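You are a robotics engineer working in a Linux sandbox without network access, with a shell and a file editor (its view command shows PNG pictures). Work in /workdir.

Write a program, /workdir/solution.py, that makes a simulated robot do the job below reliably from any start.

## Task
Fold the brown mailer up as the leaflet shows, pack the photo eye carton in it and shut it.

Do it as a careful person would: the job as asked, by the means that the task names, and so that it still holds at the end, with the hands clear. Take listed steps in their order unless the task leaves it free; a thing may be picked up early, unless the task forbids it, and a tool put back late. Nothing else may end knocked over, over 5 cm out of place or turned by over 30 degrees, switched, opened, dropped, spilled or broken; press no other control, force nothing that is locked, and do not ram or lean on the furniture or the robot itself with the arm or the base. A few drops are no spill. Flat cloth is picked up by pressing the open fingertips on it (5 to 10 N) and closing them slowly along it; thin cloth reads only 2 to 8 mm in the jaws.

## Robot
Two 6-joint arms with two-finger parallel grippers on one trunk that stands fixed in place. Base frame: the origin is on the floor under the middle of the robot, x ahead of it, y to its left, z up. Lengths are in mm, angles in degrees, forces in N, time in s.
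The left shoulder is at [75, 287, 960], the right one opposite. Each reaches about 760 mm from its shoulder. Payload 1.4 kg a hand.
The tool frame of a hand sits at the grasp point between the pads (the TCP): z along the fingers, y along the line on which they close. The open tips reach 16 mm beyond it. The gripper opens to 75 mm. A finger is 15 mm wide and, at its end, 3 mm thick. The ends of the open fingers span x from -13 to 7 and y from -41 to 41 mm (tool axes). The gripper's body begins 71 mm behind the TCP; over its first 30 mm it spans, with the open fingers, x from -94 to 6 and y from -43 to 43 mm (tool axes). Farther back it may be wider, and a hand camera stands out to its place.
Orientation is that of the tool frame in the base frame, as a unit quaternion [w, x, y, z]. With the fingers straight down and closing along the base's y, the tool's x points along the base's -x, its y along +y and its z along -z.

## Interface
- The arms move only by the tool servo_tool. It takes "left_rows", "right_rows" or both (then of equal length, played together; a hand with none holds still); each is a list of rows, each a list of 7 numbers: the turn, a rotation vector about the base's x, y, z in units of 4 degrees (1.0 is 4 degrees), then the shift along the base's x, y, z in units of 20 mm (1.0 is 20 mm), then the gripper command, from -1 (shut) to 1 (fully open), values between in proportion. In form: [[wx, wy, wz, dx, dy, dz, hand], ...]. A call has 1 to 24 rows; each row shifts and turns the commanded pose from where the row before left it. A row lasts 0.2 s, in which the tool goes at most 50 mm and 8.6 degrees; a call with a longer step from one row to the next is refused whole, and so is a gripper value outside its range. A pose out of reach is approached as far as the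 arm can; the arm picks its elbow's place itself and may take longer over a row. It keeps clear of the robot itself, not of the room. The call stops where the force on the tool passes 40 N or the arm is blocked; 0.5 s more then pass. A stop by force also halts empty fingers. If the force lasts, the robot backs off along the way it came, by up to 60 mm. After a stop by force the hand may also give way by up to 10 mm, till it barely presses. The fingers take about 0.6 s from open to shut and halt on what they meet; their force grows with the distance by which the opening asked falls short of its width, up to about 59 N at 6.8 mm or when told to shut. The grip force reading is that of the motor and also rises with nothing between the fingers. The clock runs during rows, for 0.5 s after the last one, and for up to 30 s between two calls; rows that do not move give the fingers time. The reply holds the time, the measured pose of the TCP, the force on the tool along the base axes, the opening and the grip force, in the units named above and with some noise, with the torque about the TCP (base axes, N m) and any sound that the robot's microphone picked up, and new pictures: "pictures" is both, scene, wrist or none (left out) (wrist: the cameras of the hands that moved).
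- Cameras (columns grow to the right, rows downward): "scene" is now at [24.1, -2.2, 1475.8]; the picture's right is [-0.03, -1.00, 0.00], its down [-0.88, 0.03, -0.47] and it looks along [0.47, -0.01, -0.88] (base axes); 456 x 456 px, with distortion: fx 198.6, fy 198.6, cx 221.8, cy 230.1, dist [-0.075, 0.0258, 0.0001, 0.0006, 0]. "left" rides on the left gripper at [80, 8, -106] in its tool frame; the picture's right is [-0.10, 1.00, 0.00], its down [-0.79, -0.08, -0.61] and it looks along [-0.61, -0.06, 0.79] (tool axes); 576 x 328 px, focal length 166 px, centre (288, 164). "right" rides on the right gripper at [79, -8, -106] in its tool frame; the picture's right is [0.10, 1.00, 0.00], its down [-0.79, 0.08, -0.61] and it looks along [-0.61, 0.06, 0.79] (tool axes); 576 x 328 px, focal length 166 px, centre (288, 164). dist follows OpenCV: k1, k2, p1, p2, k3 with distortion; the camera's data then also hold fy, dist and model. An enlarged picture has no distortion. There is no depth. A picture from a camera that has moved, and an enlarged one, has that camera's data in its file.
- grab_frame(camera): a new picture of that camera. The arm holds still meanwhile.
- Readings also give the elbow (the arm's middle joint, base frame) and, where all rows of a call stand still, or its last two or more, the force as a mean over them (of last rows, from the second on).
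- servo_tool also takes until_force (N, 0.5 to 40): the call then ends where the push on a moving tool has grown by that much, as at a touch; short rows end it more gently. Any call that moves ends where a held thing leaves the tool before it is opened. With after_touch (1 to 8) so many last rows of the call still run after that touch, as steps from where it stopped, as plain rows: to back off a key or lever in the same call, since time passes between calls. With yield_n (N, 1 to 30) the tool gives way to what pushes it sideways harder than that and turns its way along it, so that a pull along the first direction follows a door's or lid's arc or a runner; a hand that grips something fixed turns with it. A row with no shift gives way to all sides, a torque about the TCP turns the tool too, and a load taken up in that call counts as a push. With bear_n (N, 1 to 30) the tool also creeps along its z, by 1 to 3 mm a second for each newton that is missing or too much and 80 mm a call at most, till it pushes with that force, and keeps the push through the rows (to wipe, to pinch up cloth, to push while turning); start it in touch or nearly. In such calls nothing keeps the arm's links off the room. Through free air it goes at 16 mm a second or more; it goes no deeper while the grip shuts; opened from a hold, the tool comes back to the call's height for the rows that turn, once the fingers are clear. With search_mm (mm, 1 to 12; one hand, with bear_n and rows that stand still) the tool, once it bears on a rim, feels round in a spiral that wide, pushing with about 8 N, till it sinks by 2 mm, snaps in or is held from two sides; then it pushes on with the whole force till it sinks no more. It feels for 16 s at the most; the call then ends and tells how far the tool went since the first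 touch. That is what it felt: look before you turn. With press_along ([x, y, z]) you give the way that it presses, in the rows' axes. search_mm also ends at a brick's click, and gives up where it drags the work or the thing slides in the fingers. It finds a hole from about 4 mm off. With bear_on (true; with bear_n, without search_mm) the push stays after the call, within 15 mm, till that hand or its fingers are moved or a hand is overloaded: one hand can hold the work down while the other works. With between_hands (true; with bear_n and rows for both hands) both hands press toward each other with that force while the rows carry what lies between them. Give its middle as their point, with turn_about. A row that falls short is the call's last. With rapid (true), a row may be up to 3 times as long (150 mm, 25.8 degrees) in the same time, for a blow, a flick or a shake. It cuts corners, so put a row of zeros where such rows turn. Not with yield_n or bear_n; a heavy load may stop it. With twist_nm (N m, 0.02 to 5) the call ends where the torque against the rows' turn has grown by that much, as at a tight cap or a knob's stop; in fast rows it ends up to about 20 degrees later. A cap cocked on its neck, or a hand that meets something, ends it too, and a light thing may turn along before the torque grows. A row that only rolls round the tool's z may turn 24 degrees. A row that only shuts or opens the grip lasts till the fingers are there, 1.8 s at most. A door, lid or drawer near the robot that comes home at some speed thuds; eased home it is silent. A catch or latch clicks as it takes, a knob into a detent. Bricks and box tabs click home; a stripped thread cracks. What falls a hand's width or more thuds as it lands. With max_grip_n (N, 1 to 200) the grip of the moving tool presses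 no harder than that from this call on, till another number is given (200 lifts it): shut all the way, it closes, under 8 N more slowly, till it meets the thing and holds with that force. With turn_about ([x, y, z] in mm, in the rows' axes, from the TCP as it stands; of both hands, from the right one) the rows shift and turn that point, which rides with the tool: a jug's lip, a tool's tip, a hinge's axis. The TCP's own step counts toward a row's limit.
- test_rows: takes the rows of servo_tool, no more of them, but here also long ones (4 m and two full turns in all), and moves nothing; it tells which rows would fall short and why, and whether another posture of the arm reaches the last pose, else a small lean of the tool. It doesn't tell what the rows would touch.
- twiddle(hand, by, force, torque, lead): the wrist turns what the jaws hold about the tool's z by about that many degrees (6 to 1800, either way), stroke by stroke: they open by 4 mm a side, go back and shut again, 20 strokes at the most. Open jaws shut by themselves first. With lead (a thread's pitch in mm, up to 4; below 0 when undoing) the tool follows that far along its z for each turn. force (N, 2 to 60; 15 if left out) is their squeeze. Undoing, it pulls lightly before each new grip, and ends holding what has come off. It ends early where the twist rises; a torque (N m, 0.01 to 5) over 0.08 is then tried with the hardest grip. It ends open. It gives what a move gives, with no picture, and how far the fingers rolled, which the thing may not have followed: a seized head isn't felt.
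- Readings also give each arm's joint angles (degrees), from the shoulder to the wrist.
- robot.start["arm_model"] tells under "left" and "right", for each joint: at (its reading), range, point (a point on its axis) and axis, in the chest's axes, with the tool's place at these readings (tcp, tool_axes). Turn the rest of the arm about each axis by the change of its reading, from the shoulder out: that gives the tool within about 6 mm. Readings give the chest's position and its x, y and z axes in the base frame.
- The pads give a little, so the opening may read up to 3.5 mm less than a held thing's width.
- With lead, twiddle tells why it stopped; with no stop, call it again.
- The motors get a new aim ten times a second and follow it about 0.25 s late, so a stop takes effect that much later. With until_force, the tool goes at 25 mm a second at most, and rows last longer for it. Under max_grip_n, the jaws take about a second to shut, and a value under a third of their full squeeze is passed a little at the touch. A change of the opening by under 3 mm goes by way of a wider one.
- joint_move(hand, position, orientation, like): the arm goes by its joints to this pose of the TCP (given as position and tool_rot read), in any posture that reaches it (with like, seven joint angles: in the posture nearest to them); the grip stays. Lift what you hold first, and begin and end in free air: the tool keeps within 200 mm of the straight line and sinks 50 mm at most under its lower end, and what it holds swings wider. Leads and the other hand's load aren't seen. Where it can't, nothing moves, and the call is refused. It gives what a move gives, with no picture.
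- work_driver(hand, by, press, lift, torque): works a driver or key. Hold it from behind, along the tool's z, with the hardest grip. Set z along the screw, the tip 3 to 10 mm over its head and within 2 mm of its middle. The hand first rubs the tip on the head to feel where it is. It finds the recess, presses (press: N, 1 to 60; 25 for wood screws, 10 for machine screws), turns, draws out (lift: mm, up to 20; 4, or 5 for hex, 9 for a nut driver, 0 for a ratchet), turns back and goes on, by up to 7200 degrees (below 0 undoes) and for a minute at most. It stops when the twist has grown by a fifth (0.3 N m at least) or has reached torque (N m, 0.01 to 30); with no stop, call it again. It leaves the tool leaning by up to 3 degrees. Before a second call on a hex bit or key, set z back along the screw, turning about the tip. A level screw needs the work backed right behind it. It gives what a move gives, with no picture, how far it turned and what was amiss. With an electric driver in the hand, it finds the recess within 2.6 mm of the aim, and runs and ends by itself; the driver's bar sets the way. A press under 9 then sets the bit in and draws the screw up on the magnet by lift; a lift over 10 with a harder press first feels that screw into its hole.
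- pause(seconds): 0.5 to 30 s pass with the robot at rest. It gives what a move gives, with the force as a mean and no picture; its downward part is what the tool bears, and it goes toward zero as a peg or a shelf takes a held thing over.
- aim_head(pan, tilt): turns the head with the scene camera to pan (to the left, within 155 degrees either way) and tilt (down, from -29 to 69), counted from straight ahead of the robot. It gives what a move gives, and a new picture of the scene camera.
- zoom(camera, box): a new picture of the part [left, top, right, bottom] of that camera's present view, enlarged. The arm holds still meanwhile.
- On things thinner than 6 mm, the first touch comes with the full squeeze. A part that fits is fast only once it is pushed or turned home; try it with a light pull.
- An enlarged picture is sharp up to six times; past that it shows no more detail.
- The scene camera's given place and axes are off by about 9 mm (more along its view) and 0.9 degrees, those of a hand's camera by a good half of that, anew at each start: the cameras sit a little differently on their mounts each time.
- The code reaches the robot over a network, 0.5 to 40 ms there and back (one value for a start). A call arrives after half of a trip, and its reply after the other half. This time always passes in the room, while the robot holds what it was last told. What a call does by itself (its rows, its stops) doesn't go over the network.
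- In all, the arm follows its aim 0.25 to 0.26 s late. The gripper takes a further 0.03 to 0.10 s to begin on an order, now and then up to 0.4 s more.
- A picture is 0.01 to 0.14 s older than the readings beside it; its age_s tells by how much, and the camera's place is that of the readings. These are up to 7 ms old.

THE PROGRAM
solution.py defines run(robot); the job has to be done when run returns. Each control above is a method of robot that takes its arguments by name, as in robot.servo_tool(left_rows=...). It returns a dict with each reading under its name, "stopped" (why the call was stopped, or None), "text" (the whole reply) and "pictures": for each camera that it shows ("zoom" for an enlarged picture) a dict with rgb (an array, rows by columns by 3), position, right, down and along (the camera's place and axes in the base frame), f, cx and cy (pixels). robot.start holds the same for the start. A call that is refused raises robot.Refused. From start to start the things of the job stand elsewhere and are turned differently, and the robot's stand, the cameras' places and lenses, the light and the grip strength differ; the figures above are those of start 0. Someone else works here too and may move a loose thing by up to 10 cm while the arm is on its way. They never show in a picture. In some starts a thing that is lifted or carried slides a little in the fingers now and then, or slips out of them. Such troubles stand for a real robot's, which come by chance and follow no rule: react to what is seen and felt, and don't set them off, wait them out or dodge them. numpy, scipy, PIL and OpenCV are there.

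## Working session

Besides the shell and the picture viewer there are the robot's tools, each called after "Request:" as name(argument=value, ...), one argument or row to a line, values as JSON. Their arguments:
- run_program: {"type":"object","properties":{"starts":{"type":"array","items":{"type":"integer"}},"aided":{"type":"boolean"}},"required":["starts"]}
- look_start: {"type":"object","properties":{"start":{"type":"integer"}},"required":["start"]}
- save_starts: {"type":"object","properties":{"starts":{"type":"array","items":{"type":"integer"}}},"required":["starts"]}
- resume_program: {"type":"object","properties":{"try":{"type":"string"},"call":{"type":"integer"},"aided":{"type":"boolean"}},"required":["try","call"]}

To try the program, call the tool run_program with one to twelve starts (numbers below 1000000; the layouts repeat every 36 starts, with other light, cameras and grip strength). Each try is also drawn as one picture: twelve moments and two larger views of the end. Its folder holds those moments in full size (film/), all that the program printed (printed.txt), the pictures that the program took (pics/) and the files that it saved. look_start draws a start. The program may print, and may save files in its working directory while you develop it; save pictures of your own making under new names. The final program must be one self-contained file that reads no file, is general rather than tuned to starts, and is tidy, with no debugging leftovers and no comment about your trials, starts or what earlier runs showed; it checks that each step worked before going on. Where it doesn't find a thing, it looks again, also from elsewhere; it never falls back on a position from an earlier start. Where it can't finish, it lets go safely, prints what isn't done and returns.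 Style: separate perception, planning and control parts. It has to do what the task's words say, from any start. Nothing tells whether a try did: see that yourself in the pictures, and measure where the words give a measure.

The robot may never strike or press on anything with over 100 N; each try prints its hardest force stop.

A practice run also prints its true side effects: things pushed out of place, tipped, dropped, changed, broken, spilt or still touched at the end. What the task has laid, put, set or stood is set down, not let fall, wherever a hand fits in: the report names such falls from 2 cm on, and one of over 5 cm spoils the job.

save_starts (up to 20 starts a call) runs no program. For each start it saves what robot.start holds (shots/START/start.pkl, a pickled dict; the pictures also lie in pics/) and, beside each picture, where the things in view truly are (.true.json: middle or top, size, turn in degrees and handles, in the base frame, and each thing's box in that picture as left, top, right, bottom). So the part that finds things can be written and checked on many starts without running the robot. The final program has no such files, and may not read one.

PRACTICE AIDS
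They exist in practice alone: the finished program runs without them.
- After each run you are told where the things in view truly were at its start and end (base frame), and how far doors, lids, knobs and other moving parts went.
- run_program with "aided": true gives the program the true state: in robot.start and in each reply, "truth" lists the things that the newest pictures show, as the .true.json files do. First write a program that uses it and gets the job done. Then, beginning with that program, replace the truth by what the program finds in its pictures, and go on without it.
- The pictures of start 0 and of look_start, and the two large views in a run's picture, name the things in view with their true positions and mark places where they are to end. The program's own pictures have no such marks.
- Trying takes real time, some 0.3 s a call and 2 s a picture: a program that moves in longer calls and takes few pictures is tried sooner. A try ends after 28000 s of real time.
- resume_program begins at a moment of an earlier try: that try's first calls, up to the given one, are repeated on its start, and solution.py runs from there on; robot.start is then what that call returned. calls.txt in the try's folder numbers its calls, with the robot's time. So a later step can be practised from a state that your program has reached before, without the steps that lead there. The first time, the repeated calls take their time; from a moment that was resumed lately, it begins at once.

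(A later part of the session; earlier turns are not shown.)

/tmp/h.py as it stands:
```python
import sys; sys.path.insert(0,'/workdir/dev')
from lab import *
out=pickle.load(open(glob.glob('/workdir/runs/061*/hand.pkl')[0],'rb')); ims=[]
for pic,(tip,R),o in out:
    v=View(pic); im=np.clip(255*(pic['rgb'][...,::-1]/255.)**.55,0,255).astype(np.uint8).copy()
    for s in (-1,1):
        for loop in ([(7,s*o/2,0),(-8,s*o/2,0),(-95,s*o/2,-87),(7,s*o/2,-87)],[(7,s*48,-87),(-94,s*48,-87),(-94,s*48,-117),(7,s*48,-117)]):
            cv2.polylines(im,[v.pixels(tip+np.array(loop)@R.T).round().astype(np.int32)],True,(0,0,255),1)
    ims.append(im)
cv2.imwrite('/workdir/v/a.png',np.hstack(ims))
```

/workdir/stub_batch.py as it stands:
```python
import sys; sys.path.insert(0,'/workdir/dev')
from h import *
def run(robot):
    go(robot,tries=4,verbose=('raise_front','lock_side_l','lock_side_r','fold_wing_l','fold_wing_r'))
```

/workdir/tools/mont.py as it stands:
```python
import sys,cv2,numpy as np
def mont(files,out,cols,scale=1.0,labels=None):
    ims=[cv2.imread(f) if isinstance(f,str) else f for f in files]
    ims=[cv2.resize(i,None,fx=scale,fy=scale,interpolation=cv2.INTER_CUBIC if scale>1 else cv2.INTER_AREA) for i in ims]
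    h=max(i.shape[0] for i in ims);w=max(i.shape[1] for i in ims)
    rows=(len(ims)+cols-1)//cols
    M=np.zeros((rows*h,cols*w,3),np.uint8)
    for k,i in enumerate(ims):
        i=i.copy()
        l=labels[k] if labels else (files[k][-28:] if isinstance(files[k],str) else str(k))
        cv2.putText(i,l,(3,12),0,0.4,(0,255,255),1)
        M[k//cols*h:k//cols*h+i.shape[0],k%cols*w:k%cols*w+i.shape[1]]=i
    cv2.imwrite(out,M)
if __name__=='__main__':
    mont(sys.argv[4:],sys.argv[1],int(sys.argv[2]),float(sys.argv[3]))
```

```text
truly, at the end (base frame, mm): brown mailer middle [364.0, 86.0, 731.0], turned -83.0 degrees; brown mailer inside top [368.0, 87.0, 733.0], turned -83.0 degrees; brown mailer left wall top middle [353.0, 176.0, 785.0], turned to 89.7 degrees (shut 90.0, open 0.0); brown mailer left front ear middle [321.0, 172.0, 757.0], turned to 89.5 degrees (shut 90.0, open 0.0); brown mailer left outer wall middle [353.0, 179.0, 758.0], turned to 89.5 degrees (shut 90.0, open 0.0); brown mailer left inner wall middle [354.0, 172.0, 759.0], turned to 89.5 degrees (shut 90.0, open 0.0); brown mailer left lid wing middle [354.0, 166.0, 763.0], turned to 94.5 degrees (shut 90.0, open 0.0); brown mailer left back ear middle [384.0, 179.0, 756.0], turned to 89.5 degrees (shut 90.0, open 0.0); brown mailer lid middle [364.0, 86.0, 782.0], turned to 90.9 degrees (shut 90.0, open 0.0)
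truly, parts that move: brown mailer left outer wall turns from 90 (shut) to 0 (open) degrees: -0 at the start, -0 to 90.5 on the way, 89.5 at the end; brown mailer left front ear turns from 90 (shut) to 0 (open) degrees: -0 at the start, -17.1 to 158.4 on the way, 89.5 at the end; brown mailer left wall top turns from 90 (shut) to 0 (open) degrees: 0 at the start, 0 to 99.2 on the way, 89.7 at the end; brown mailer left inner wall turns from 90 (shut) to 0 (open) degrees: 0 at the start, 0 to 108.5 on the way, 89.5 at the end; brown mailer left back ear turns from 90 (shut) to 0 (open) degrees: 0 at the start, -29.1 to 148.9 on the way, 89.5 at the end; brown mailer front wall turns from 90 (shut) to 0 (open) degrees: 0 at the start, -1.1 to 143.1 on the way, 88.9 at the end; brown mailer back wall turns from 90 (shut) to 0 (open) degrees: -0 at the start, -0.1 to 150.3 on the way, 91.4 at the end; brown mailer left lid wing turns from 90 (shut) to 0 (open) degrees: 0 at the start, -0.1 to 172 on the way, 94.5 at the end
Trouble in the step "pack the carton": stopped in row 2 (left hand): the force on the tool passed its limit at 40 N (the readings are from after the stop); the commanded pose is now the measured one.
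The mailer is folded, packed and shut.

start 32: the program ran to its end; ended at 964 s after 542 calls; force stops 0; side effects: none; picture: runs/139_start32/film.png
truly, at the start (base frame, mm): brown mailer middle [377.0, 39.0, 731.0], turned -76.0 degrees; photo eye carton middle [567.0, -128.0, 743.0], turned -75.0 degrees; brown mailer inside top [380.0, 40.0, 733.0], turned -76.0 degrees; brown mailer left outer wall middle [348.0, 155.0, 731.0], turned to -0.0 degrees (shut 90.0, open 0.0); brown mailer left wall top middle [341.0, 184.0, 731.0], turned to 0.0 degrees (shut 90.0, open 0.0); brown mailer left back ear middle [429.0, 169.0, 731.0], turned to 0.0 degrees (shut 90.0, open 0.0); brown mailer left inner wall middle [334.0, 213.0, 731.0], turned to 0.0 degrees (shut 90.0, open 0.0); brown mailer left front ear middle [270.0, 131.0, 731.0], turned to -0.0 degrees (shut 90.0, open 0.0); brown mailer back wall middle [457.0, 58.0, 731.0], turned to -0.0 degrees (shut 90.0, open 0.0); brown mailer front wall middle [296.0, 19.0, 731.0], turned to 0.0 degrees (shut 90.0, open 0.0); brown mailer left lid wing middle [514.0, 176.0, 731.0], turned to 0.0 degrees (shut 90.0, open 0.0); brown mailer lid middle [536.0, 78.0, 731.0], turned to -0.0 degrees (shut 90.0, open 0.0); brown mailer right outer wall middle [405.0, -78.0, 731.0], turned to -0.0 degrees (shut 90.0, open 0.0); brown mailer right back ear middle [483.0, -53.0, 731.0], turned to 0.0 degrees (shut 90.0, open 0.0); brown mailer right front ear middle [324.0, -92.0, 731.0], turned to -0.0 degrees (shut 90.0, open 0.0); brown mailer tuck flap middle [612.0, 96.0, 731.0], turned to -0.0 degrees (shut 90.0, open 0.0)
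truly, at the end (base frame, mm): brown mailer middle [401.0, 37.0, 731.0], turned -89.0 degrees; brown mailer inside top [405.0, 37.0, 733.0], turned -89.0 degrees; leaflet middle [639.0, 428.0, 863.0], turned -55.0 degrees; brown mailer left wall top middle [401.0, 127.0, 785.0], turned to 83.8 degrees (shut 90.0, open 0.0); brown mailer left front ear middle [368.0, 127.0, 757.0], turned to 89.5 degrees (shut 90.0, open 0.0); brown mailer left outer wall middle [401.0, 131.0, 758.0], turned to 89.5 degrees (shut 90.0, open 0.0); brown mailer left inner wall middle [401.0, 123.0, 759.0], turned to 95.4 degrees (shut 90.0, open 0.0); brown mailer left lid wing middle [401.0, 116.0, 763.0], turned to 98.3 degrees (shut 90.0, open 0.0)
truly, parts that move: brown mailer left outer wall turns from 90 (shut) to 0 (open) degrees: -0 at the start, -0 to 90.5 on the way, 89.5 at the end; brown mailer left wall top turns from 90 (shut) to 0 (open) degrees: 0 at the start, 0 to 99.1 on the way, 83.8 at the end; brown mailer left back ear turns from 90 (shut) to 0 (open) degrees: 0 at the start, -28 to 151.1 on the way, 89.5 at the end; brown mailer left inner wall turns from 90 (shut) to 0 (open) degrees: 0 at the start, 0 to 111.1 on the way, 95.4 at the end; brown mailer left front ear turns from 90 (shut) to 0 (open) degrees: -0 at the start, -4.4 to 156.5 on the way, 89.5 at the end; brown mailer back wall turns from 90 (shut) to 0 (open) degrees: -0 at the start, -0 to 149.9 on the way, 91.4 at the end; brown mailer front wall turns from 90 (shut) to 0 (open) degrees: 0 at the start, -1.3 to 136.7 on the way, 88.6 at the end; brown mailer left lid wing turns from 90 (shut) to 0 (open) degrees: 0 at the start, 0 to 172 on the way, 98.3 at the end
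The mailer is folded, packed and shut.

start 33: the program ran to its end; ended at 554 s after 321 calls; force stops 0; side effects: none; picture: runs/139_start33/film.png
truly, at the start (base frame, mm): brown mailer middle [367.0, 281.0, 731.0], turned -16.0 degrees; photo eye carton middle [603.0, -41.0, 743.0], turned 178.0 degrees; brown mailer inside top [368.0, 285.0, 733.0], turned -16.0 degrees; brown mailer left outer wall middle [252.0, 314.0, 731.0], turned to -0.0 degrees (shut 90.0, open 0.0); brown mailer left wall top middle [223.0, 322.0, 731.0], turned to 0.0 degrees (shut 90.0, open 0.0); brown mailer left back ear middle [279.0, 391.0, 731.0], turned to 0.0 degrees (shut 90.0, open 0.0); brown mailer left inner wall middle [195.0, 330.0, 731.0], turned to 0.0 degrees (shut 90.0, open 0.0); brown mailer left front ear middle [234.0, 234.0, 731.0], turned to -0.0 degrees (shut 90.0, open 0.0); brown mailer back wall middle [390.0, 361.0, 731.0], turned to -0.0 degrees (shut 90.0, open 0.0); brown mailer front wall middle [344.0, 202.0, 731.0], turned to 0.0 degrees (shut 90.0, open 0.0); brown mailer left lid wing middle [315.0, 468.0, 731.0], turned to 0.0 degrees (shut 90.0, open 0.0); brown mailer lid middle [412.0, 439.0, 731.0], turned to -0.0 degrees (shut 90.0, open 0.0); brown mailer right outer wall middle [482.0, 248.0, 731.0], turned to -0.0 degrees (shut 90.0, open 0.0); brown mailer right back ear middle [500.0, 328.0, 731.0], turned to 0.0 degrees (shut 90.0, open 0.0); brown mailer right front ear middle [455.0, 171.0, 731.0], turned to -0.0 degrees (shut 90.0, open 0.0); brown mailer tuck flap middle [434.0, 514.0, 731.0], turned to -0.0 degrees (shut 90.0, open 0.0)
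truly, at the end (base frame, mm): brown mailer middle [421.0, 85.0, 731.0], turned -54.0 degrees; photo eye carton middle [630.0, -65.0, 743.0], turned -164.0 degrees; brown mailer inside top [424.0, 87.0, 733.0], turned -54.0 degrees; brown mailer left inner wall middle [318.0, 226.0, 759.0], turned to 1.1 degrees (shut 90.0, open 0.0); brown mailer left lid wing middle [426.0, 213.0, 838.0], turned to 0.3 degrees (shut 90.0, open 0.0); brown mailer left wall top middle [335.0, 204.0, 749.0], turned to 1.1 degrees (shut 90.0, open 0.0); brown mailer left outer wall middle [351.0, 181.0, 740.0], turned to 17.9 degrees (shut 90.0, open 0.0); brown mailer left back ear middle [396.0, 185.0, 761.0], turned to 75.2 degrees (shut 90.0, open 0.0); brown mailer left front ear middle [338.0, 141.0, 759.0], turned to 78.9 degrees (shut 90.0, open 0.0); brown mailer tuck flap middle [499.0, 141.0, 913.0], turned to 0.1 degrees (shut 90.0, open 0.0)
truly, parts that move: brown mailer left outer wall turns from 90 (shut) to 0 (open) degrees: -0 at the start, -15.8 to 46.5 on the way, 17.9 at the end; brown mailer left wall top turns from 90 (shut) to 0 (open) degrees: 0 at the start, 0 to 1.4 on the way, 1.1 at the end; brown mailer left back ear turns from 90 (shut) to 0 (open) degrees: 0 at the start, -30 to 148.9 on the way, 75.2 at the end; brown mailer left inner wall turns from 90 (shut) to 0 (open) degrees: 0 at the start, 0 to 1.1 on the way, 1.1 at the end; brown mailer left front ear turns from 90 (shut) to 0 (open) degrees: -0 at the start, -33 to 156.1 on the way, 78.9 at the end; brown mailer back wall turns from 90 (shut) to 0 (open) degrees: -0 at the start, -0.1 to 150.7 on the way, 78 at the end; brown mailer front wall turns from 90 (shut) to 0 (open) degrees: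 0 at the start, -3.6 to 148.9 on the way, 85 at the end; brown mailer left lid wing turns from 90 (shut) to 0 (open) degrees: 0 at the start, 0 to 0.4 on the way, 0.3 at the end
Trouble in the step "lock the side wall on the left": the front wall is not between the fingers.
Trouble in the step "lock the side wall on the left": the front wall is not between the fingers.
Trouble in the step "lock the side wall on the left": the side wall is not creased.
Trouble in the step "lock the side wall on the left": the front wall is not between the fingers.
Trouble in the step "lock the side wall on the left": the front wall is not between the fingers.
Gave up (lock the side wall on the left). Not done: lock the side wall on the left; fold the ears in on the right; lock the side wall on the right; pack the carton; fold the left wing; fold the right wing; fold the flap; shut the lid

start 34: the program ran to its end; ended at 891 s after 521 calls; force stops 1, the hardest at 40 N; side effects: none; picture: runs/139_start34/film.png
truly, at the start (base frame, mm): brown mailer middle [457.0, 8.0, 731.0], turned -71.0 degrees; photo eye carton middle [647.0, -118.0, 743.0], turned -137.0 degrees; brown mailer inside top [461.0, 9.0, 733.0], turned -71.0 degrees; brown mailer left front ear middle [342.0, 89.0, 731.0], turned to -0.0 degrees (shut 90.0, open 0.0); brown mailer left wall top middle [407.0, 149.0, 731.0], turned to 0.0 degrees (shut 90.0, open 0.0); brown mailer left inner wall middle [398.0, 177.0, 731.0], turned to 0.0 degrees (shut 90.0, open 0.0); brown mailer left outer wall middle [417.0, 121.0, 731.0], turned to -0.0 degrees (shut 90.0, open 0.0); brown mailer front wall middle [379.0, -20.0, 731.0], turned to 0.0 degrees (shut 90.0, open 0.0); brown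 mailer left back ear middle [496.0, 143.0, 731.0], turned to 0.0 degrees (shut 90.0, open 0.0); brown mailer right front ear middle [418.0, -127.0, 731.0], turned to -0.0 degrees (shut 90.0, open 0.0); brown mailer back wall middle [535.0, 35.0, 731.0], turned to -0.0 degrees (shut 90.0, open 0.0); brown mailer right outer wall middle [497.0, -105.0, 731.0], turned to -0.0 degrees (shut 90.0, open 0.0); brown mailer left lid wing middle [580.0, 158.0, 731.0], turned to 0.0 degrees (shut 90.0, open 0.0); brown mailer right wall top middle [507.0, -133.0, 731.0], turned to 0.0 degrees (shut 90.0, open 0.0); brown mailer right inner wall middle [516.0, -161.0, 731.0], turned to 0.0 degrees (shut 90.0, open 0.0); brown mailer lid middle [612.0, 62.0, 731.0], turned to -0.0 degrees (shut 90.0, open 0.0)
truly, at the end (base frame, mm): brown mailer middle [370.0, 57.0, 731.0], turned -89.0 degrees; brown mailer inside top [374.0, 57.0, 733.0], turned -89.0 degrees; brown mailer left wall top middle [369.0, 147.0, 785.0], turned to 87.9 degrees (shut 90.0, open 0.0); brown mailer left front ear middle [336.0, 147.0, 757.0], turned to 89.5 degrees (shut 90.0, open 0.0); brown mailer left outer wall middle [369.0, 151.0, 758.0], turned to 89.5 degrees (shut 90.0, open 0.0); brown mailer left inner wall middle [369.0, 144.0, 759.0], turned to 91.3 degrees (shut 90.0, open 0.0); brown mailer left lid wing middle [369.0, 139.0, 763.0], turned to 89.2 degrees (shut 90.0, open 0.0); brown mailer left back ear middle [400.0, 148.0, 756.0], turned to 89.5 degrees (shut 90.0, open 0.0); leaflet middle [654.0, 372.0, 863.0], turned -30.0 degrees
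truly, parts that move: brown mailer left front ear turns from 90 (shut) to 0 (open) degrees: -0 at the start, -20 to 156.7 on the way, 89.5 at the end; brown mailer left wall top turns from 90 (shut) to 0 (open) degrees: 0 at the start, 0 to 98.8 on the way, 87.9 at the end; brown mailer left inner wall turns from 90 (shut) to 0 (open) degrees: 0 at the start, 0 to 110.3 on the way, 91.3 at the end; brown mailer left outer wall turns from 90 (shut) to 0 (open) degrees: -0 at the start, -0 to 90.5 on the way, 89.5 at the end; brown mailer front wall turns from 90 (shut) to 0 (open) degrees: 0 at the start, -6.6 to 144.4 on the way, 88.6 at the end; brown mailer left back ear turns from 90 (shut) to 0 (open) degrees: 0 at the start, -28.6 to 150.2 on the way, 89.5 at the end; brown mailer right front ear turns from 90 (shut) to 0 (open) degrees: -0 at the start, -20 to 158.2 on the way, 89.5 at the end; brown mailer back wall turns from 90 (shut) to 0 (open) degrees: -0 at the start, -0.1 to 149.9 on the way, 91.4 at the end
Trouble in the step "crease the front and back walls": stopped in row 3 (left hand): the force on the tool passed its limit at 40 N (the readings are from after the stop); the commanded pose is now the measured one.
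The mailer is folded, packed and shut.

start 35: the program ran to its end; ended at 820 s after 493 calls; force stops 0; side effects: none; picture: runs/139_start35/film.png
truly, at the start (base frame, mm): brown mailer middle [478.0, 114.0, 731.0], turned -74.0 degrees; photo eye carton middle [598.0, -188.0, 743.0], turned -143.0 degrees; brown mailer inside top [482.0, 115.0, 733.0], turned -74.0 degrees; brown mailer left front ear middle [368.0, 202.0, 731.0], turned to -0.0 degrees (shut 90.0, open 0.0); brown mailer front wall middle [398.0, 91.0, 731.0], turned to 0.0 degrees (shut 90.0, open 0.0); brown mailer left outer wall middle [445.0, 229.0, 731.0], turned to -0.0 degrees (shut 90.0, open 0.0); brown mailer left wall top middle [437.0, 258.0, 731.0], turned to 0.0 degrees (shut 90.0, open 0.0); brown mailer left inner wall middle [429.0, 286.0, 731.0], turned to 0.0 degrees (shut 90.0, open 0.0); brown mailer right front ear middle [430.0, -19.0, 731.0], turned to -0.0 degrees (shut 90.0, open 0.0); brown mailer left back ear middle [525.0, 246.0, 731.0], turned to 0.0 degrees (shut 90.0, open 0.0); brown mailer back wall middle [558.0, 136.0, 731.0], turned to -0.0 degrees (shut 90.0, open 0.0); brown mailer right outer wall middle [510.0, -2.0, 731.0], turned to -0.0 degrees (shut 90.0, open 0.0); brown mailer right wall top middle [519.0, -31.0, 731.0], turned to 0.0 degrees (shut 90.0, open 0.0); brown mailer right inner wall middle [526.0, -59.0, 731.0], turned to 0.0 degrees (shut 90.0, open 0.0); brown mailer right back ear middle [588.0, 25.0, 731.0], turned to 0.0 degrees (shut 90.0, open 0.0); brown mailer left lid wing middle [610.0, 256.0, 731.0], turned to 0.0 degrees (shut 90.0, open 0.0)
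truly, at the end (base frame, mm): brown mailer middle [370.0, 77.0, 731.0], turned -82.0 degrees; brown mailer inside top [374.0, 78.0, 733.0], turned -82.0 degrees; brown mailer left wall top middle [359.0, 167.0, 785.0], turned to 84.7 degrees (shut 90.0, open 0.0); brown mailer left front ear middle [326.0, 162.0, 758.0], turned to 89.5 degrees (shut 90.0, open 0.0); brown mailer left outer wall middle [358.0, 170.0, 758.0], turned to 89.5 degrees (shut 90.0, open 0.0); brown mailer left inner wall middle [359.0, 163.0, 759.0], turned to 94.5 degrees (shut 90.0, open 0.0); brown mailer left lid wing middle [360.0, 158.0, 763.0], turned to 92.0 degrees (shut 90.0, open 0.0); brown mailer left back ear middle [390.0, 170.0, 756.0], turned to 89.5 degrees (shut 90.0, open 0.0)
truly, parts that move: brown mailer left front ear turns from 90 (shut) to 0 (open) degrees: -0 at the start, -14.1 to 158.8 on the way, 89.5 at the end; brown mailer front wall turns from 90 (shut) to 0 (open) degrees: 0 at the start, -3 to 142 on the way, 86.8 at the end; brown mailer left outer wall turns from 90 (shut) to 0 (open) degrees: -0 at the start, -0 to 90.5 on the way, 89.5 at the end; brown mailer left wall top turns from 90 (shut) to 0 (open) degrees: 0 at the start, 0 to 98.6 on the way, 84.7 at the end; brown mailer left inner wall turns from 90 (shut) to 0 (open) degrees: 0 at the start, 0 to 111.1 on the way, 94.5 at the end; brown mailer right front ear turns from 90 (shut) to 0 (open) degrees: -0 at the start, -14.1 to 157.7 on the way, 89.5 at the end; brown mailer left back ear turns from 90 (shut) to 0 (open) degrees: 0 at the start, -27.9 to 149.8 on the way, 89.5 at the end; brown mailer back wall turns from 90 (shut) to 0 (open) degrees: -0 at the start, -0.1 to 149.8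 on the way, 91.4 at the end
The mailer is folded, packed and shut.
```

```bash
cd /workdir; ls runs/139_start27; ls runs/139_start27/pics | grep -v json | tail -32 | tr '\n' ' '; echo; tail -60 runs/139_start27/calls.txt | cut -c1-140; cat dev/mont.py
```

```text
calls.txt
film
film.png
pics
printed.txt
solution.py
495_zoom.png 498_right.png 506_zoom.png 507_zoom.png 508_zoom.png 511_right.png 520_zoom.png 521_zoom.png 522_zoom.png 525_right.png 533_zoom.png 534_zoom.png 535_zoom.png 541_right.png 554_zoom.png 555_zoom.png 556_zoom.png 557_zoom.png 558_zoom.png 561_right.png 569_zoom.png 570_zoom.png 571_zoom.png 575_right.png 583_zoom.png 584_zoom.png 585_zoom.png 588_right.png 596_zoom.png 597_zoom.png 598_zoom.png 602_right.png 
501 873.9 s servo_tool
502 879.2 s servo_tool
503 880.9 s servo_tool
504 883.5 s servo_tool
505 886.8 s servo_tool
506 886.8 s zoom
507 886.9 s zoom
508 887.3 s zoom
509 887.6 s zoom
510 887.7 s zoom
511 895.6 s servo_tool
512 896.9 s servo_tool
513 896.9 s grab_frame
514 898.0 s servo_tool
515 899.5 s servo_tool
516 903.8 s servo_tool
517 905.2 s servo_tool
518 906.5 s servo_tool
519 908.8 s servo_tool
520 912.8 s servo_tool
521 912.8 s zoom
522 912.9 s zoom
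523 913.2 s zoom
524 919.7 s servo_tool
525 921.0 s servo_tool
526 921.0 s grab_frame
527 921.9 s servo_tool
528 923.2 s servo_tool
529 927.5 s servo_tool
530 928.9 s servo_tool
531 930.2 s servo_tool
532 932.5 s servo_tool
533 936.5 s servo_tool
534 936.5 s zoom
535 936.6 s zoom
536 937.0 s zoom
537 944.4 s servo_tool
538 945.8 s servo_tool
539 945.8 s grab_frame
540 946.6 s servo_tool
541 948.0 s servo_tool
542 952.3 s servo_tool
543 953.8 s servo_tool
544 955.4 s servo_tool
545 957.7 s servo_tool
546 961.7 s servo_tool
547 961.7 s zoom
548 961.8 s zoom
549 962.1 s zoom
550 970.0 s servo_tool
551 971.3 s servo_tool
552 971.3 s grab_frame
553 972.2 s servo_tool
554 973.6 s servo_tool
555 975.7 s servo_tool
556 976.4 s servo_tool
557 977.1 s joint_move
558 980.5 s servo_tool
559 984.0 s servo_tool
560 984.7 s joint_move
import sys, cv2, numpy as np, glob
run=sys.argv[1]; size=int(__import__("os").environ.get("SZ",400))
ims=[]
for n in sys.argv[2:]:
    f=glob.glob(f'/workdir/runs/{run}/pics/{int(n):03d}_*.png')[0]
    im=cv2.imread(f); s=size/max(im.shape[:2]); im=cv2.resize(im,None,fx=s,fy=s,interpolation=cv2.INTER_AREA)
    c=np.zeros((size,size,3),np.uint8); c[:im.shape[0],:im.shape[1]]=im
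    cv2.putText(c,n,(5,20),0,0.7,(0,255,255),2); ims.append(c)
cols=min(4,len(ims))
while len(ims)%cols: ims.append(np.zeros((size,size,3),np.uint8))
cv2.imwrite('/workdir/v/a.png',np.vstack([np.hstack(ims[i:i+cols]) for i in range(0,len(ims),cols)]))
```

View /workdir/runs/139_start27/film.png

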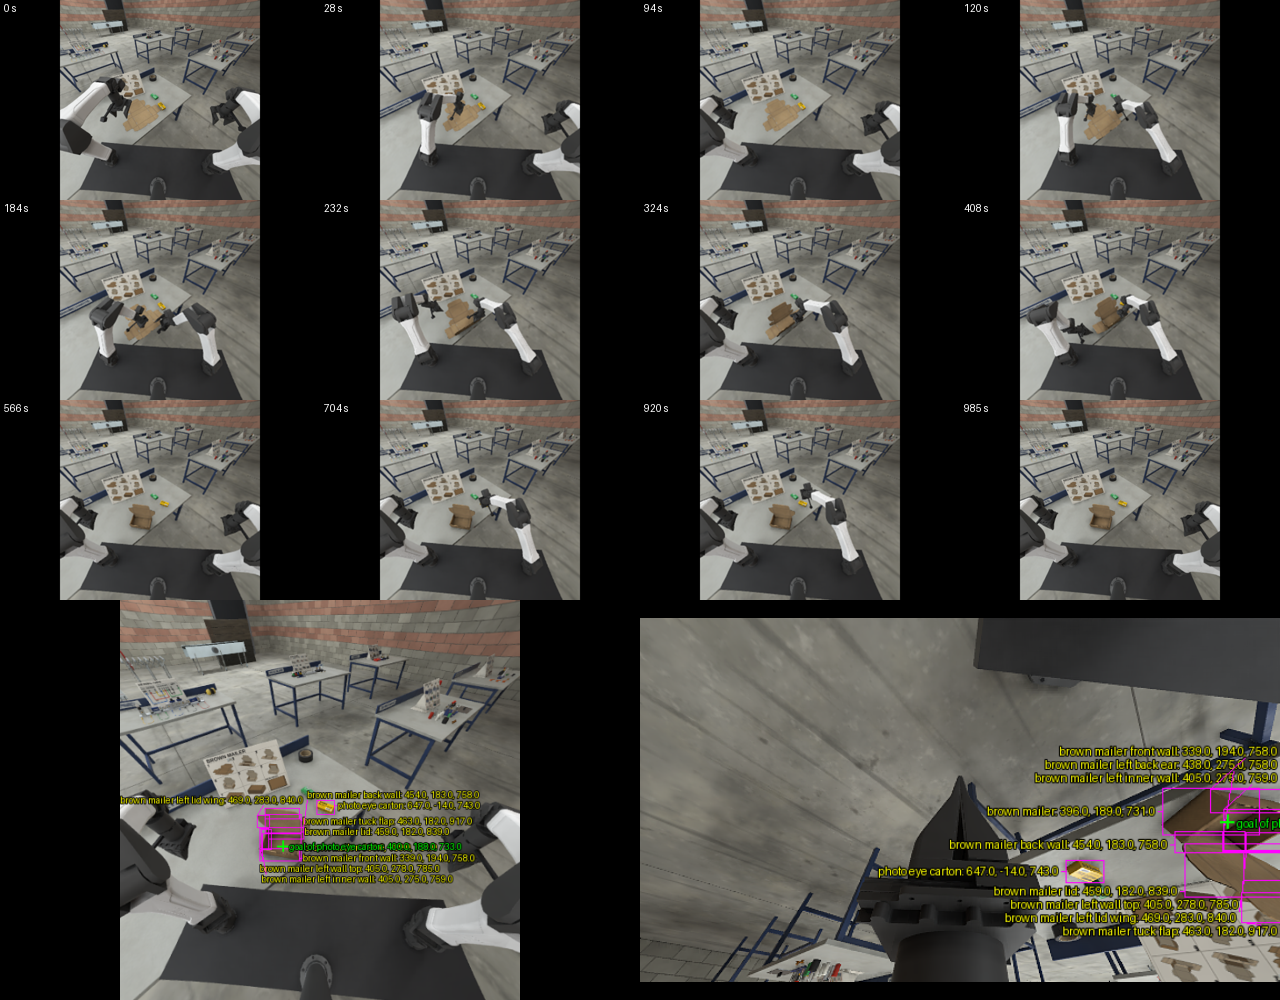

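```bash
cd /workdir; cp stub_batch.py solution.py; sed -i "s/go(robot,.*/go(robot,tries=2,verbose=('pack','make_room','lock_side_l'))/" solution.py; cat solution.py; ls runs/139_start30/pics | grep -v json | grep right | tr '\n' ' '; echo; ls runs/139_start27/pics | grep -v json | grep right | tr '\n' ' '; SZ=480 python3 dev/mont.py 139_start27 541 558 561 602
```

```text
import sys; sys.path.insert(0,'/workdir/dev')
from h import *
def run(robot):
    go(robot,tries=2,verbose=('pack','make_room','lock_side_l'))
000_right.png 036_right.png 040_right.png 043_right.png 048_right.png 051_right.png 055_right.png 063_right.png 079_right.png 094_right.png 108_right.png 162_right.png 166_right.png 169_right.png 427_right.png 444_right.png 459_right.png 475_right.png 490_right.png 505_right.png 519_right.png 536_right.png 550_right.png 565_right.png 579_right.png 596_right.png 610_right.png 625_right.png 639_right.png 657_right.png 
000_right.png 036_right.png 039_right.png 043_right.png 048_right.png 051_right.png 055_right.png 103_right.png 107_right.png 110_right.png 360_right.png 374_right.png 390_right.png 404_right.png 418_right.png 431_right.png 448_right.png 468_right.png 484_right.png 498_right.png 511_right.png 525_right.png 541_right.png 561_right.png 575_right.png 588_right.png 602_right.png 
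```

View /workdir/v/a.png

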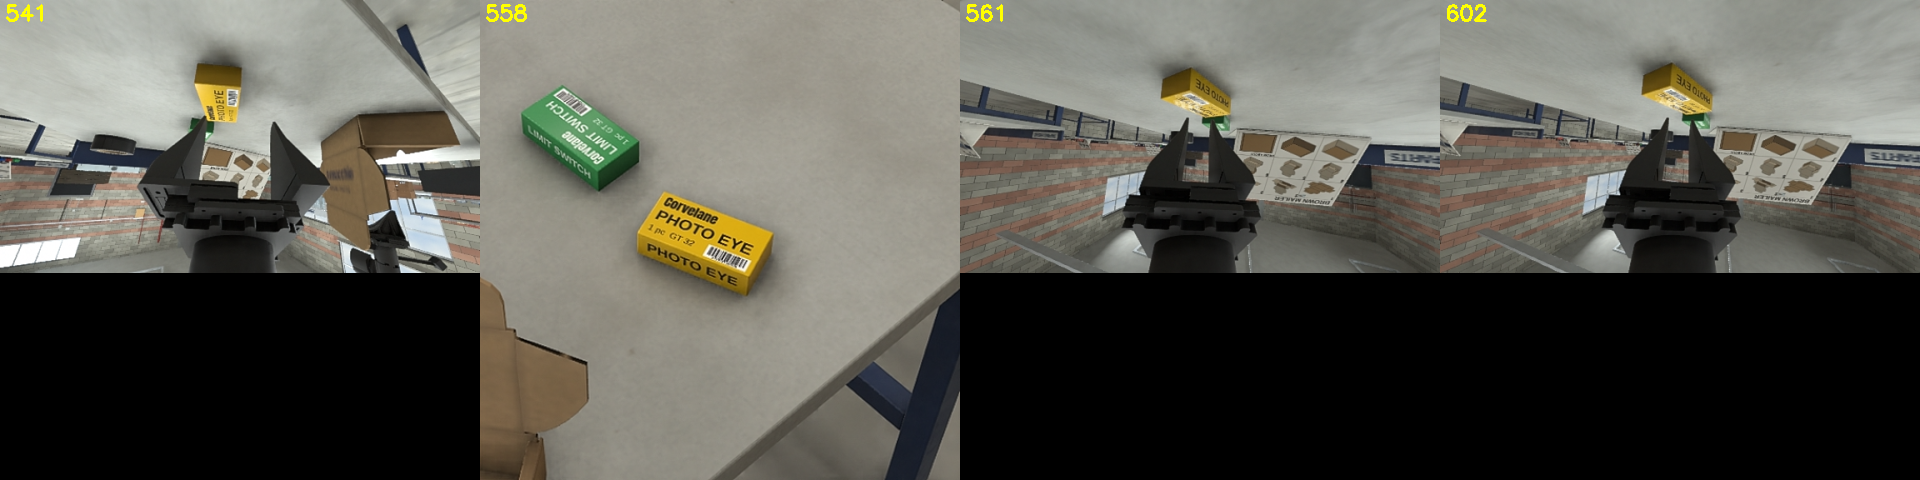

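Request:
run_program(
  starts=[27,30,33],
  aided=true,
)

```text
start 27: the program ran to its end; ended at 677 s after 375 calls; force stops 2, the hardest at 40 N; side effects: none; picture: runs/140_start27/film.png
truly, at the start (base frame, mm): brown mailer middle [469.0, 192.0, 731.0], turned -50.0 degrees; photo eye carton middle [609.0, -3.0, 743.0], turned -143.0 degrees; brown mailer inside top [472.0, 195.0, 733.0], turned -50.0 degrees; brown mailer left front ear middle [333.0, 228.0, 731.0], turned to -0.0 degrees (shut 90.0, open 0.0); brown mailer left inner wall middle [354.0, 330.0, 731.0], turned to 0.0 degrees (shut 90.0, open 0.0); brown mailer left wall top middle [373.0, 307.0, 731.0], turned to 0.0 degrees (shut 90.0, open 0.0); brown mailer left outer wall middle [392.0, 284.0, 731.0], turned to -0.0 degrees (shut 90.0, open 0.0); brown mailer front wall middle [405.0, 139.0, 731.0], turned to 0.0 degrees (shut 90.0, open 0.0); brown mailer left back ear middle [458.0, 332.0, 731.0], turned to 0.0 degrees (shut 90.0, open 0.0); brown mailer back wall middle [533.0, 245.0, 731.0], turned to -0.0 degrees (shut 90.0, open 0.0); brown mailer left lid wing middle [531.0, 376.0, 731.0], turned to 0.0 degrees (shut 90.0, open 0.0); brown mailer right front ear middle [480.0, 52.0, 731.0], turned to -0.0 degrees (shut 90.0, open 0.0); brown mailer right outer wall middle [546.0, 100.0, 731.0], turned to -0.0 degrees (shut 90.0, open 0.0); brown mailer lid middle [595.0, 297.0, 731.0], turned to -0.0 degrees (shut 90.0, open 0.0); brown mailer right back ear middle [605.0, 156.0, 731.0], turned to 0.0 degrees (shut 90.0, open 0.0); brown mailer right wall top middle [565.0, 77.0, 731.0], turned to 0.0 degrees (shut 90.0, open 0.0)
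truly, at the end (base frame, mm): brown mailer middle [397.0, 188.0, 731.0], turned -95.0 degrees; photo eye carton middle [639.0, -33.0, 743.0], turned -110.0 degrees; brown mailer inside top [401.0, 188.0, 733.0], turned -95.0 degrees; brown mailer left front ear middle [373.0, 281.0, 757.0], turned to 89.5 degrees (shut 90.0, open 0.0); brown mailer left wall top middle [405.0, 278.0, 785.0], turned to 82.5 degrees (shut 90.0, open 0.0); brown mailer left outer wall middle [405.0, 281.0, 758.0], turned to 89.5 degrees (shut 90.0, open 0.0); brown mailer left lid wing middle [467.0, 283.0, 841.0], turned to -0.4 degrees (shut 90.0, open 0.0); brown mailer left inner wall middle [405.0, 274.0, 759.0], turned to 96.6 degrees (shut 90.0, open 0.0); brown mailer left back ear middle [438.0, 275.0, 758.0], turned to 89.5 degrees (shut 90.0, open 0.0); brown mailer front wall middle [340.0, 193.0, 758.0], turned to 88.6 degrees (shut 90.0, open 0.0); brown mailer tuck flap middle [460.0, 182.0, 917.0], turned to 0.0 degrees (shut 90.0, open 0.0); brown mailer lid middle [458.0, 182.0, 839.0], turned to 1.0 degrees (shut 90.0, open 0.0); brown mailer back wall middle [454.0, 183.0, 758.0], turned to 87.0 degrees (shut 90.0, open 0.0)
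truly, parts that move: brown mailer left front ear turns from 90 (shut) to 0 (open) degrees: -0 at the start, -17.1 to 154.5 on the way, 89.5 at the end; brown mailer left inner wall turns from 90 (shut) to 0 (open) degrees: 0 at the start, 0 to 108 on the way, 96.6 at the end; brown mailer left wall top turns from 90 (shut) to 0 (open) degrees: 0 at the start, 0 to 99.1 on the way, 82.5 at the end; brown mailer left outer wall turns from 90 (shut) to 0 (open) degrees: -0 at the start, -0 to 90.5 on the way, 89.5 at the end; brown mailer front wall turns from 90 (shut) to 0 (open) degrees: 0 at the start, -11.1 to 143 on the way, 88.6 at the end; brown mailer left back ear turns from 90 (shut) to 0 (open) degrees: 0 at the start, -28 to 152 on the way, 89.5 at the end; brown mailer back wall turns from 90 (shut) to 0 (open) degrees: -0 at the start, -0.1 to 150 on the way, 87 at the end; brown mailer left lid wing turns from 90 (shut) to 0 (open) degrees: 0 at the start, -0.5 to 1.4 on the way, -0.4 at the end

start 30: the program ran to its end; ended at 939 s after 481 calls; force stops 1, the hardest at 40 N; side effects: none; picture: runs/140_start30/film.png
truly, at the start (base frame, mm): brown mailer middle [426.0, 15.0, 731.0], turned -28.0 degrees; photo eye carton middle [690.0, -23.0, 743.0], turned -35.0 degrees; brown mailer inside top [428.0, 18.0, 733.0], turned -28.0 degrees; brown mailer left back ear middle [362.0, 140.0, 731.0], turned to 0.0 degrees (shut 90.0, open 0.0); brown mailer left outer wall middle [320.0, 70.0, 731.0], turned to -0.0 degrees (shut 90.0, open 0.0); brown mailer left wall top middle [293.0, 84.0, 731.0], turned to 0.0 degrees (shut 90.0, open 0.0); brown mailer left lid wing middle [413.0, 208.0, 731.0], turned to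 0.0 degrees (shut 90.0, open 0.0); brown mailer front wall middle [388.0, -59.0, 731.0], turned to 0.0 degrees (shut 90.0, open 0.0); brown mailer left inner wall middle [267.0, 98.0, 731.0], turned to 0.0 degrees (shut 90.0, open 0.0); brown mailer back wall middle [464.0, 89.0, 731.0], turned to -0.0 degrees (shut 90.0, open 0.0); brown mailer right front ear middle [490.0, -111.0, 731.0], turned to -0.0 degrees (shut 90.0, open 0.0); brown mailer lid middle [502.0, 161.0, 731.0], turned to -0.0 degrees (shut 90.0, open 0.0); brown mailer left front ear middle [286.0, -5.0, 731.0], turned to -0.0 degrees (shut 90.0, open 0.0); brown mailer right outer wall middle [532.0, -41.0, 731.0], turned to -0.0 degrees (shut 90.0, open 0.0); brown mailer tuck flap middle [538.0, 230.0, 731.0], turned to -0.0 degrees (shut 90.0, open 0.0); brown mailer right wall top middle [559.0, -55.0, 731.0], turned to 0.0 degrees (shut 90.0, open 0.0)
truly, at the end (base frame, mm): brown mailer middle [374.0, 78.0, 731.0], turned -83.0 degrees; photo eye carton middle [690.0, -24.0, 743.0], turned -36.0 degrees; brown mailer inside top [378.0, 79.0, 733.0], turned -83.0 degrees; brown mailer left lid wing middle [424.0, 187.0, 840.0], turned to -0.3 degrees (shut 90.0, open 0.0); brown mailer left wall top middle [363.0, 168.0, 785.0], turned to 83.8 degrees (shut 90.0, open 0.0); brown mailer left front ear middle [332.0, 164.0, 757.0], turned to 89.5 degrees (shut 90.0, open 0.0); brown mailer left outer wall middle [363.0, 171.0, 758.0], turned to 89.5 degrees (shut 90.0, open 0.0); brown mailer left inner wall middle [364.0, 164.0, 759.0], turned to 95.4 degrees (shut 90.0, open 0.0); brown mailer left back ear middle [396.0, 172.0, 758.0], turned to 89.5 degrees (shut 90.0, open 0.0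); brown mailer tuck flap middle [441.0, 87.0, 917.0], turned to 0.7 degrees (shut 90.0, open 0.0); brown mailer lid middle [436.0, 86.0, 839.0], turned to -1.1 degrees (shut 90.0, open 0.0); brown mailer front wall middle [318.0, 72.0, 758.0], turned to 90.1 degrees (shut 90.0, open 0.0)
truly, parts that move: brown mailer left back ear turns from 90 (shut) to 0 (open) degrees: 0 at the start, -30.2 to 151.4 on the way, 89.5 at the end; brown mailer left outer wall turns from 90 (shut) to 0 (open) degrees: -0 at the start, -0.1 to 90.5 on the way, 89.5 at the end; brown mailer left wall top turns from 90 (shut) to 0 (open) degrees: 0 at the start, -0.2 to 99 on the way, 83.8 at the end; brown mailer left lid wing turns from 90 (shut) to 0 (open) degrees: 0 at the start, -0.3 to 1.8 on the way, -0.3 at the end; brown mailer front wall turns from 90 (shut) to 0 (open) degrees: 0 at the start, -3.7 to 142.1 on the way, 90.1 at the end; brown mailer left inner wall turns from 90 (shut) to 0 (open) degrees: 0 at the start, 0 to 108.6 on the way, 95.4 at the end; brown mailer back wall turns from 90 (shut) to 0 (open) degrees: -0 at the start, -0.1 to 150.4 on the way, 87.4 at the end; brown mailer right front ear turns from 90 (shut) to 0 (open) degrees: -0 at the start, -14.8 to 155.8 on the way, 89.5 at the end

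start 33: the program ran to its end; ended at 429 s after 240 calls; force stops 0; side effects: none; picture: runs/140_start33/film.png
truly, at the start (base frame, mm): brown mailer middle [367.0, 281.0, 731.0], turned -16.0 degrees; photo eye carton middle [603.0, -41.0, 743.0], turned 178.0 degrees; brown mailer inside top [368.0, 285.0, 733.0], turned -16.0 degrees; brown mailer left outer wall middle [252.0, 314.0, 731.0], turned to -0.0 degrees (shut 90.0, open 0.0); brown mailer left wall top middle [223.0, 322.0, 731.0], turned to 0.0 degrees (shut 90.0, open 0.0); brown mailer left back ear middle [279.0, 391.0, 731.0], turned to 0.0 degrees (shut 90.0, open 0.0); brown mailer left inner wall middle [195.0, 330.0, 731.0], turned to 0.0 degrees (shut 90.0, open 0.0); brown mailer left front ear middle [234.0, 234.0, 731.0], turned to -0.0 degrees (shut 90.0, open 0.0); brown mailer back wall middle [390.0, 361.0, 731.0], turned to -0.0 degrees (shut 90.0, open 0.0); brown mailer front wall middle [344.0, 202.0, 731.0], turned to 0.0 degrees (shut 90.0, open 0.0); brown mailer left lid wing middle [315.0, 468.0, 731.0], turned to 0.0 degrees (shut 90.0, open 0.0); brown mailer lid middle [412.0, 439.0, 731.0], turned to -0.0 degrees (shut 90.0, open 0.0); brown mailer right outer wall middle [482.0, 248.0, 731.0], turned to -0.0 degrees (shut 90.0, open 0.0); brown mailer right back ear middle [500.0, 328.0, 731.0], turned to 0.0 degrees (shut 90.0, open 0.0); brown mailer right front ear middle [455.0, 171.0, 731.0], turned to -0.0 degrees (shut 90.0, open 0.0); brown mailer tuck flap middle [434.0, 514.0, 731.0], turned to -0.0 degrees (shut 90.0, open 0.0)
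truly, at the end (base frame, mm): brown mailer middle [440.0, 100.0, 731.0], turned -47.0 degrees; photo eye carton middle [634.0, -63.0, 743.0], turned -171.0 degrees; brown mailer inside top [443.0, 102.0, 733.0], turned -47.0 degrees; brown mailer left inner wall middle [320.0, 226.0, 760.0], turned to 0.4 degrees (shut 90.0, open 0.0); brown mailer left lid wing middle [433.0, 232.0, 837.0], turned to 0.4 degrees (shut 90.0, open 0.0); brown mailer left wall top middle [339.0, 206.0, 750.0], turned to 1.0 degrees (shut 90.0, open 0.0); brown mailer left back ear middle [403.0, 197.0, 762.0], turned to 76.6 degrees (shut 90.0, open 0.0); brown mailer left outer wall middle [358.0, 186.0, 740.0], turned to 18.7 degrees (shut 90.0, open 0.0); brown mailer left front ear middle [350.0, 145.0, 758.0], turned to 78.4 degrees (shut 90.0, open 0.0); brown mailer tuck flap middle [517.0, 173.0, 910.0], turned to 0.4 degrees (shut 90.0, open 0.0); brown mailer lid middle [502.0, 158.0, 835.0], turned to 0.0 degrees (shut 90.0, open 0.0)
truly, parts that move: brown mailer left outer wall turns from 90 (shut) to 0 (open) degrees: -0 at the start, -0 to 47.9 on the way, 18.7 at the end; brown mailer left wall top turns from 90 (shut) to 0 (open) degrees: 0 at the start, 0 to 1.3 on the way, 1 at the end; brown mailer left back ear turns from 90 (shut) to 0 (open) degrees: 0 at the start, -29.1 to 152.7 on the way, 76.6 at the end; brown mailer left inner wall turns from 90 (shut) to 0 (open) degrees: 0 at the start, 0 to 0.5 on the way, 0.4 at the end; brown mailer left front ear turns from 90 (shut) to 0 (open) degrees: -0 at the start, -39.5 to 154.1 on the way, 78.4 at the end; brown mailer back wall turns from 90 (shut) to 0 (open) degrees: -0 at the start, -0.1 to 150.2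 on the way, 74.4 at the end; brown mailer front wall turns from 90 (shut) to 0 (open) degrees: 0 at the start, -5.7 to 149.5 on the way, 85.9 at the end; brown mailer left lid wing turns from 90 (shut) to 0 (open) degrees: 0 at the start, 0 to 0.4 on the way, 0.4 at the end
```

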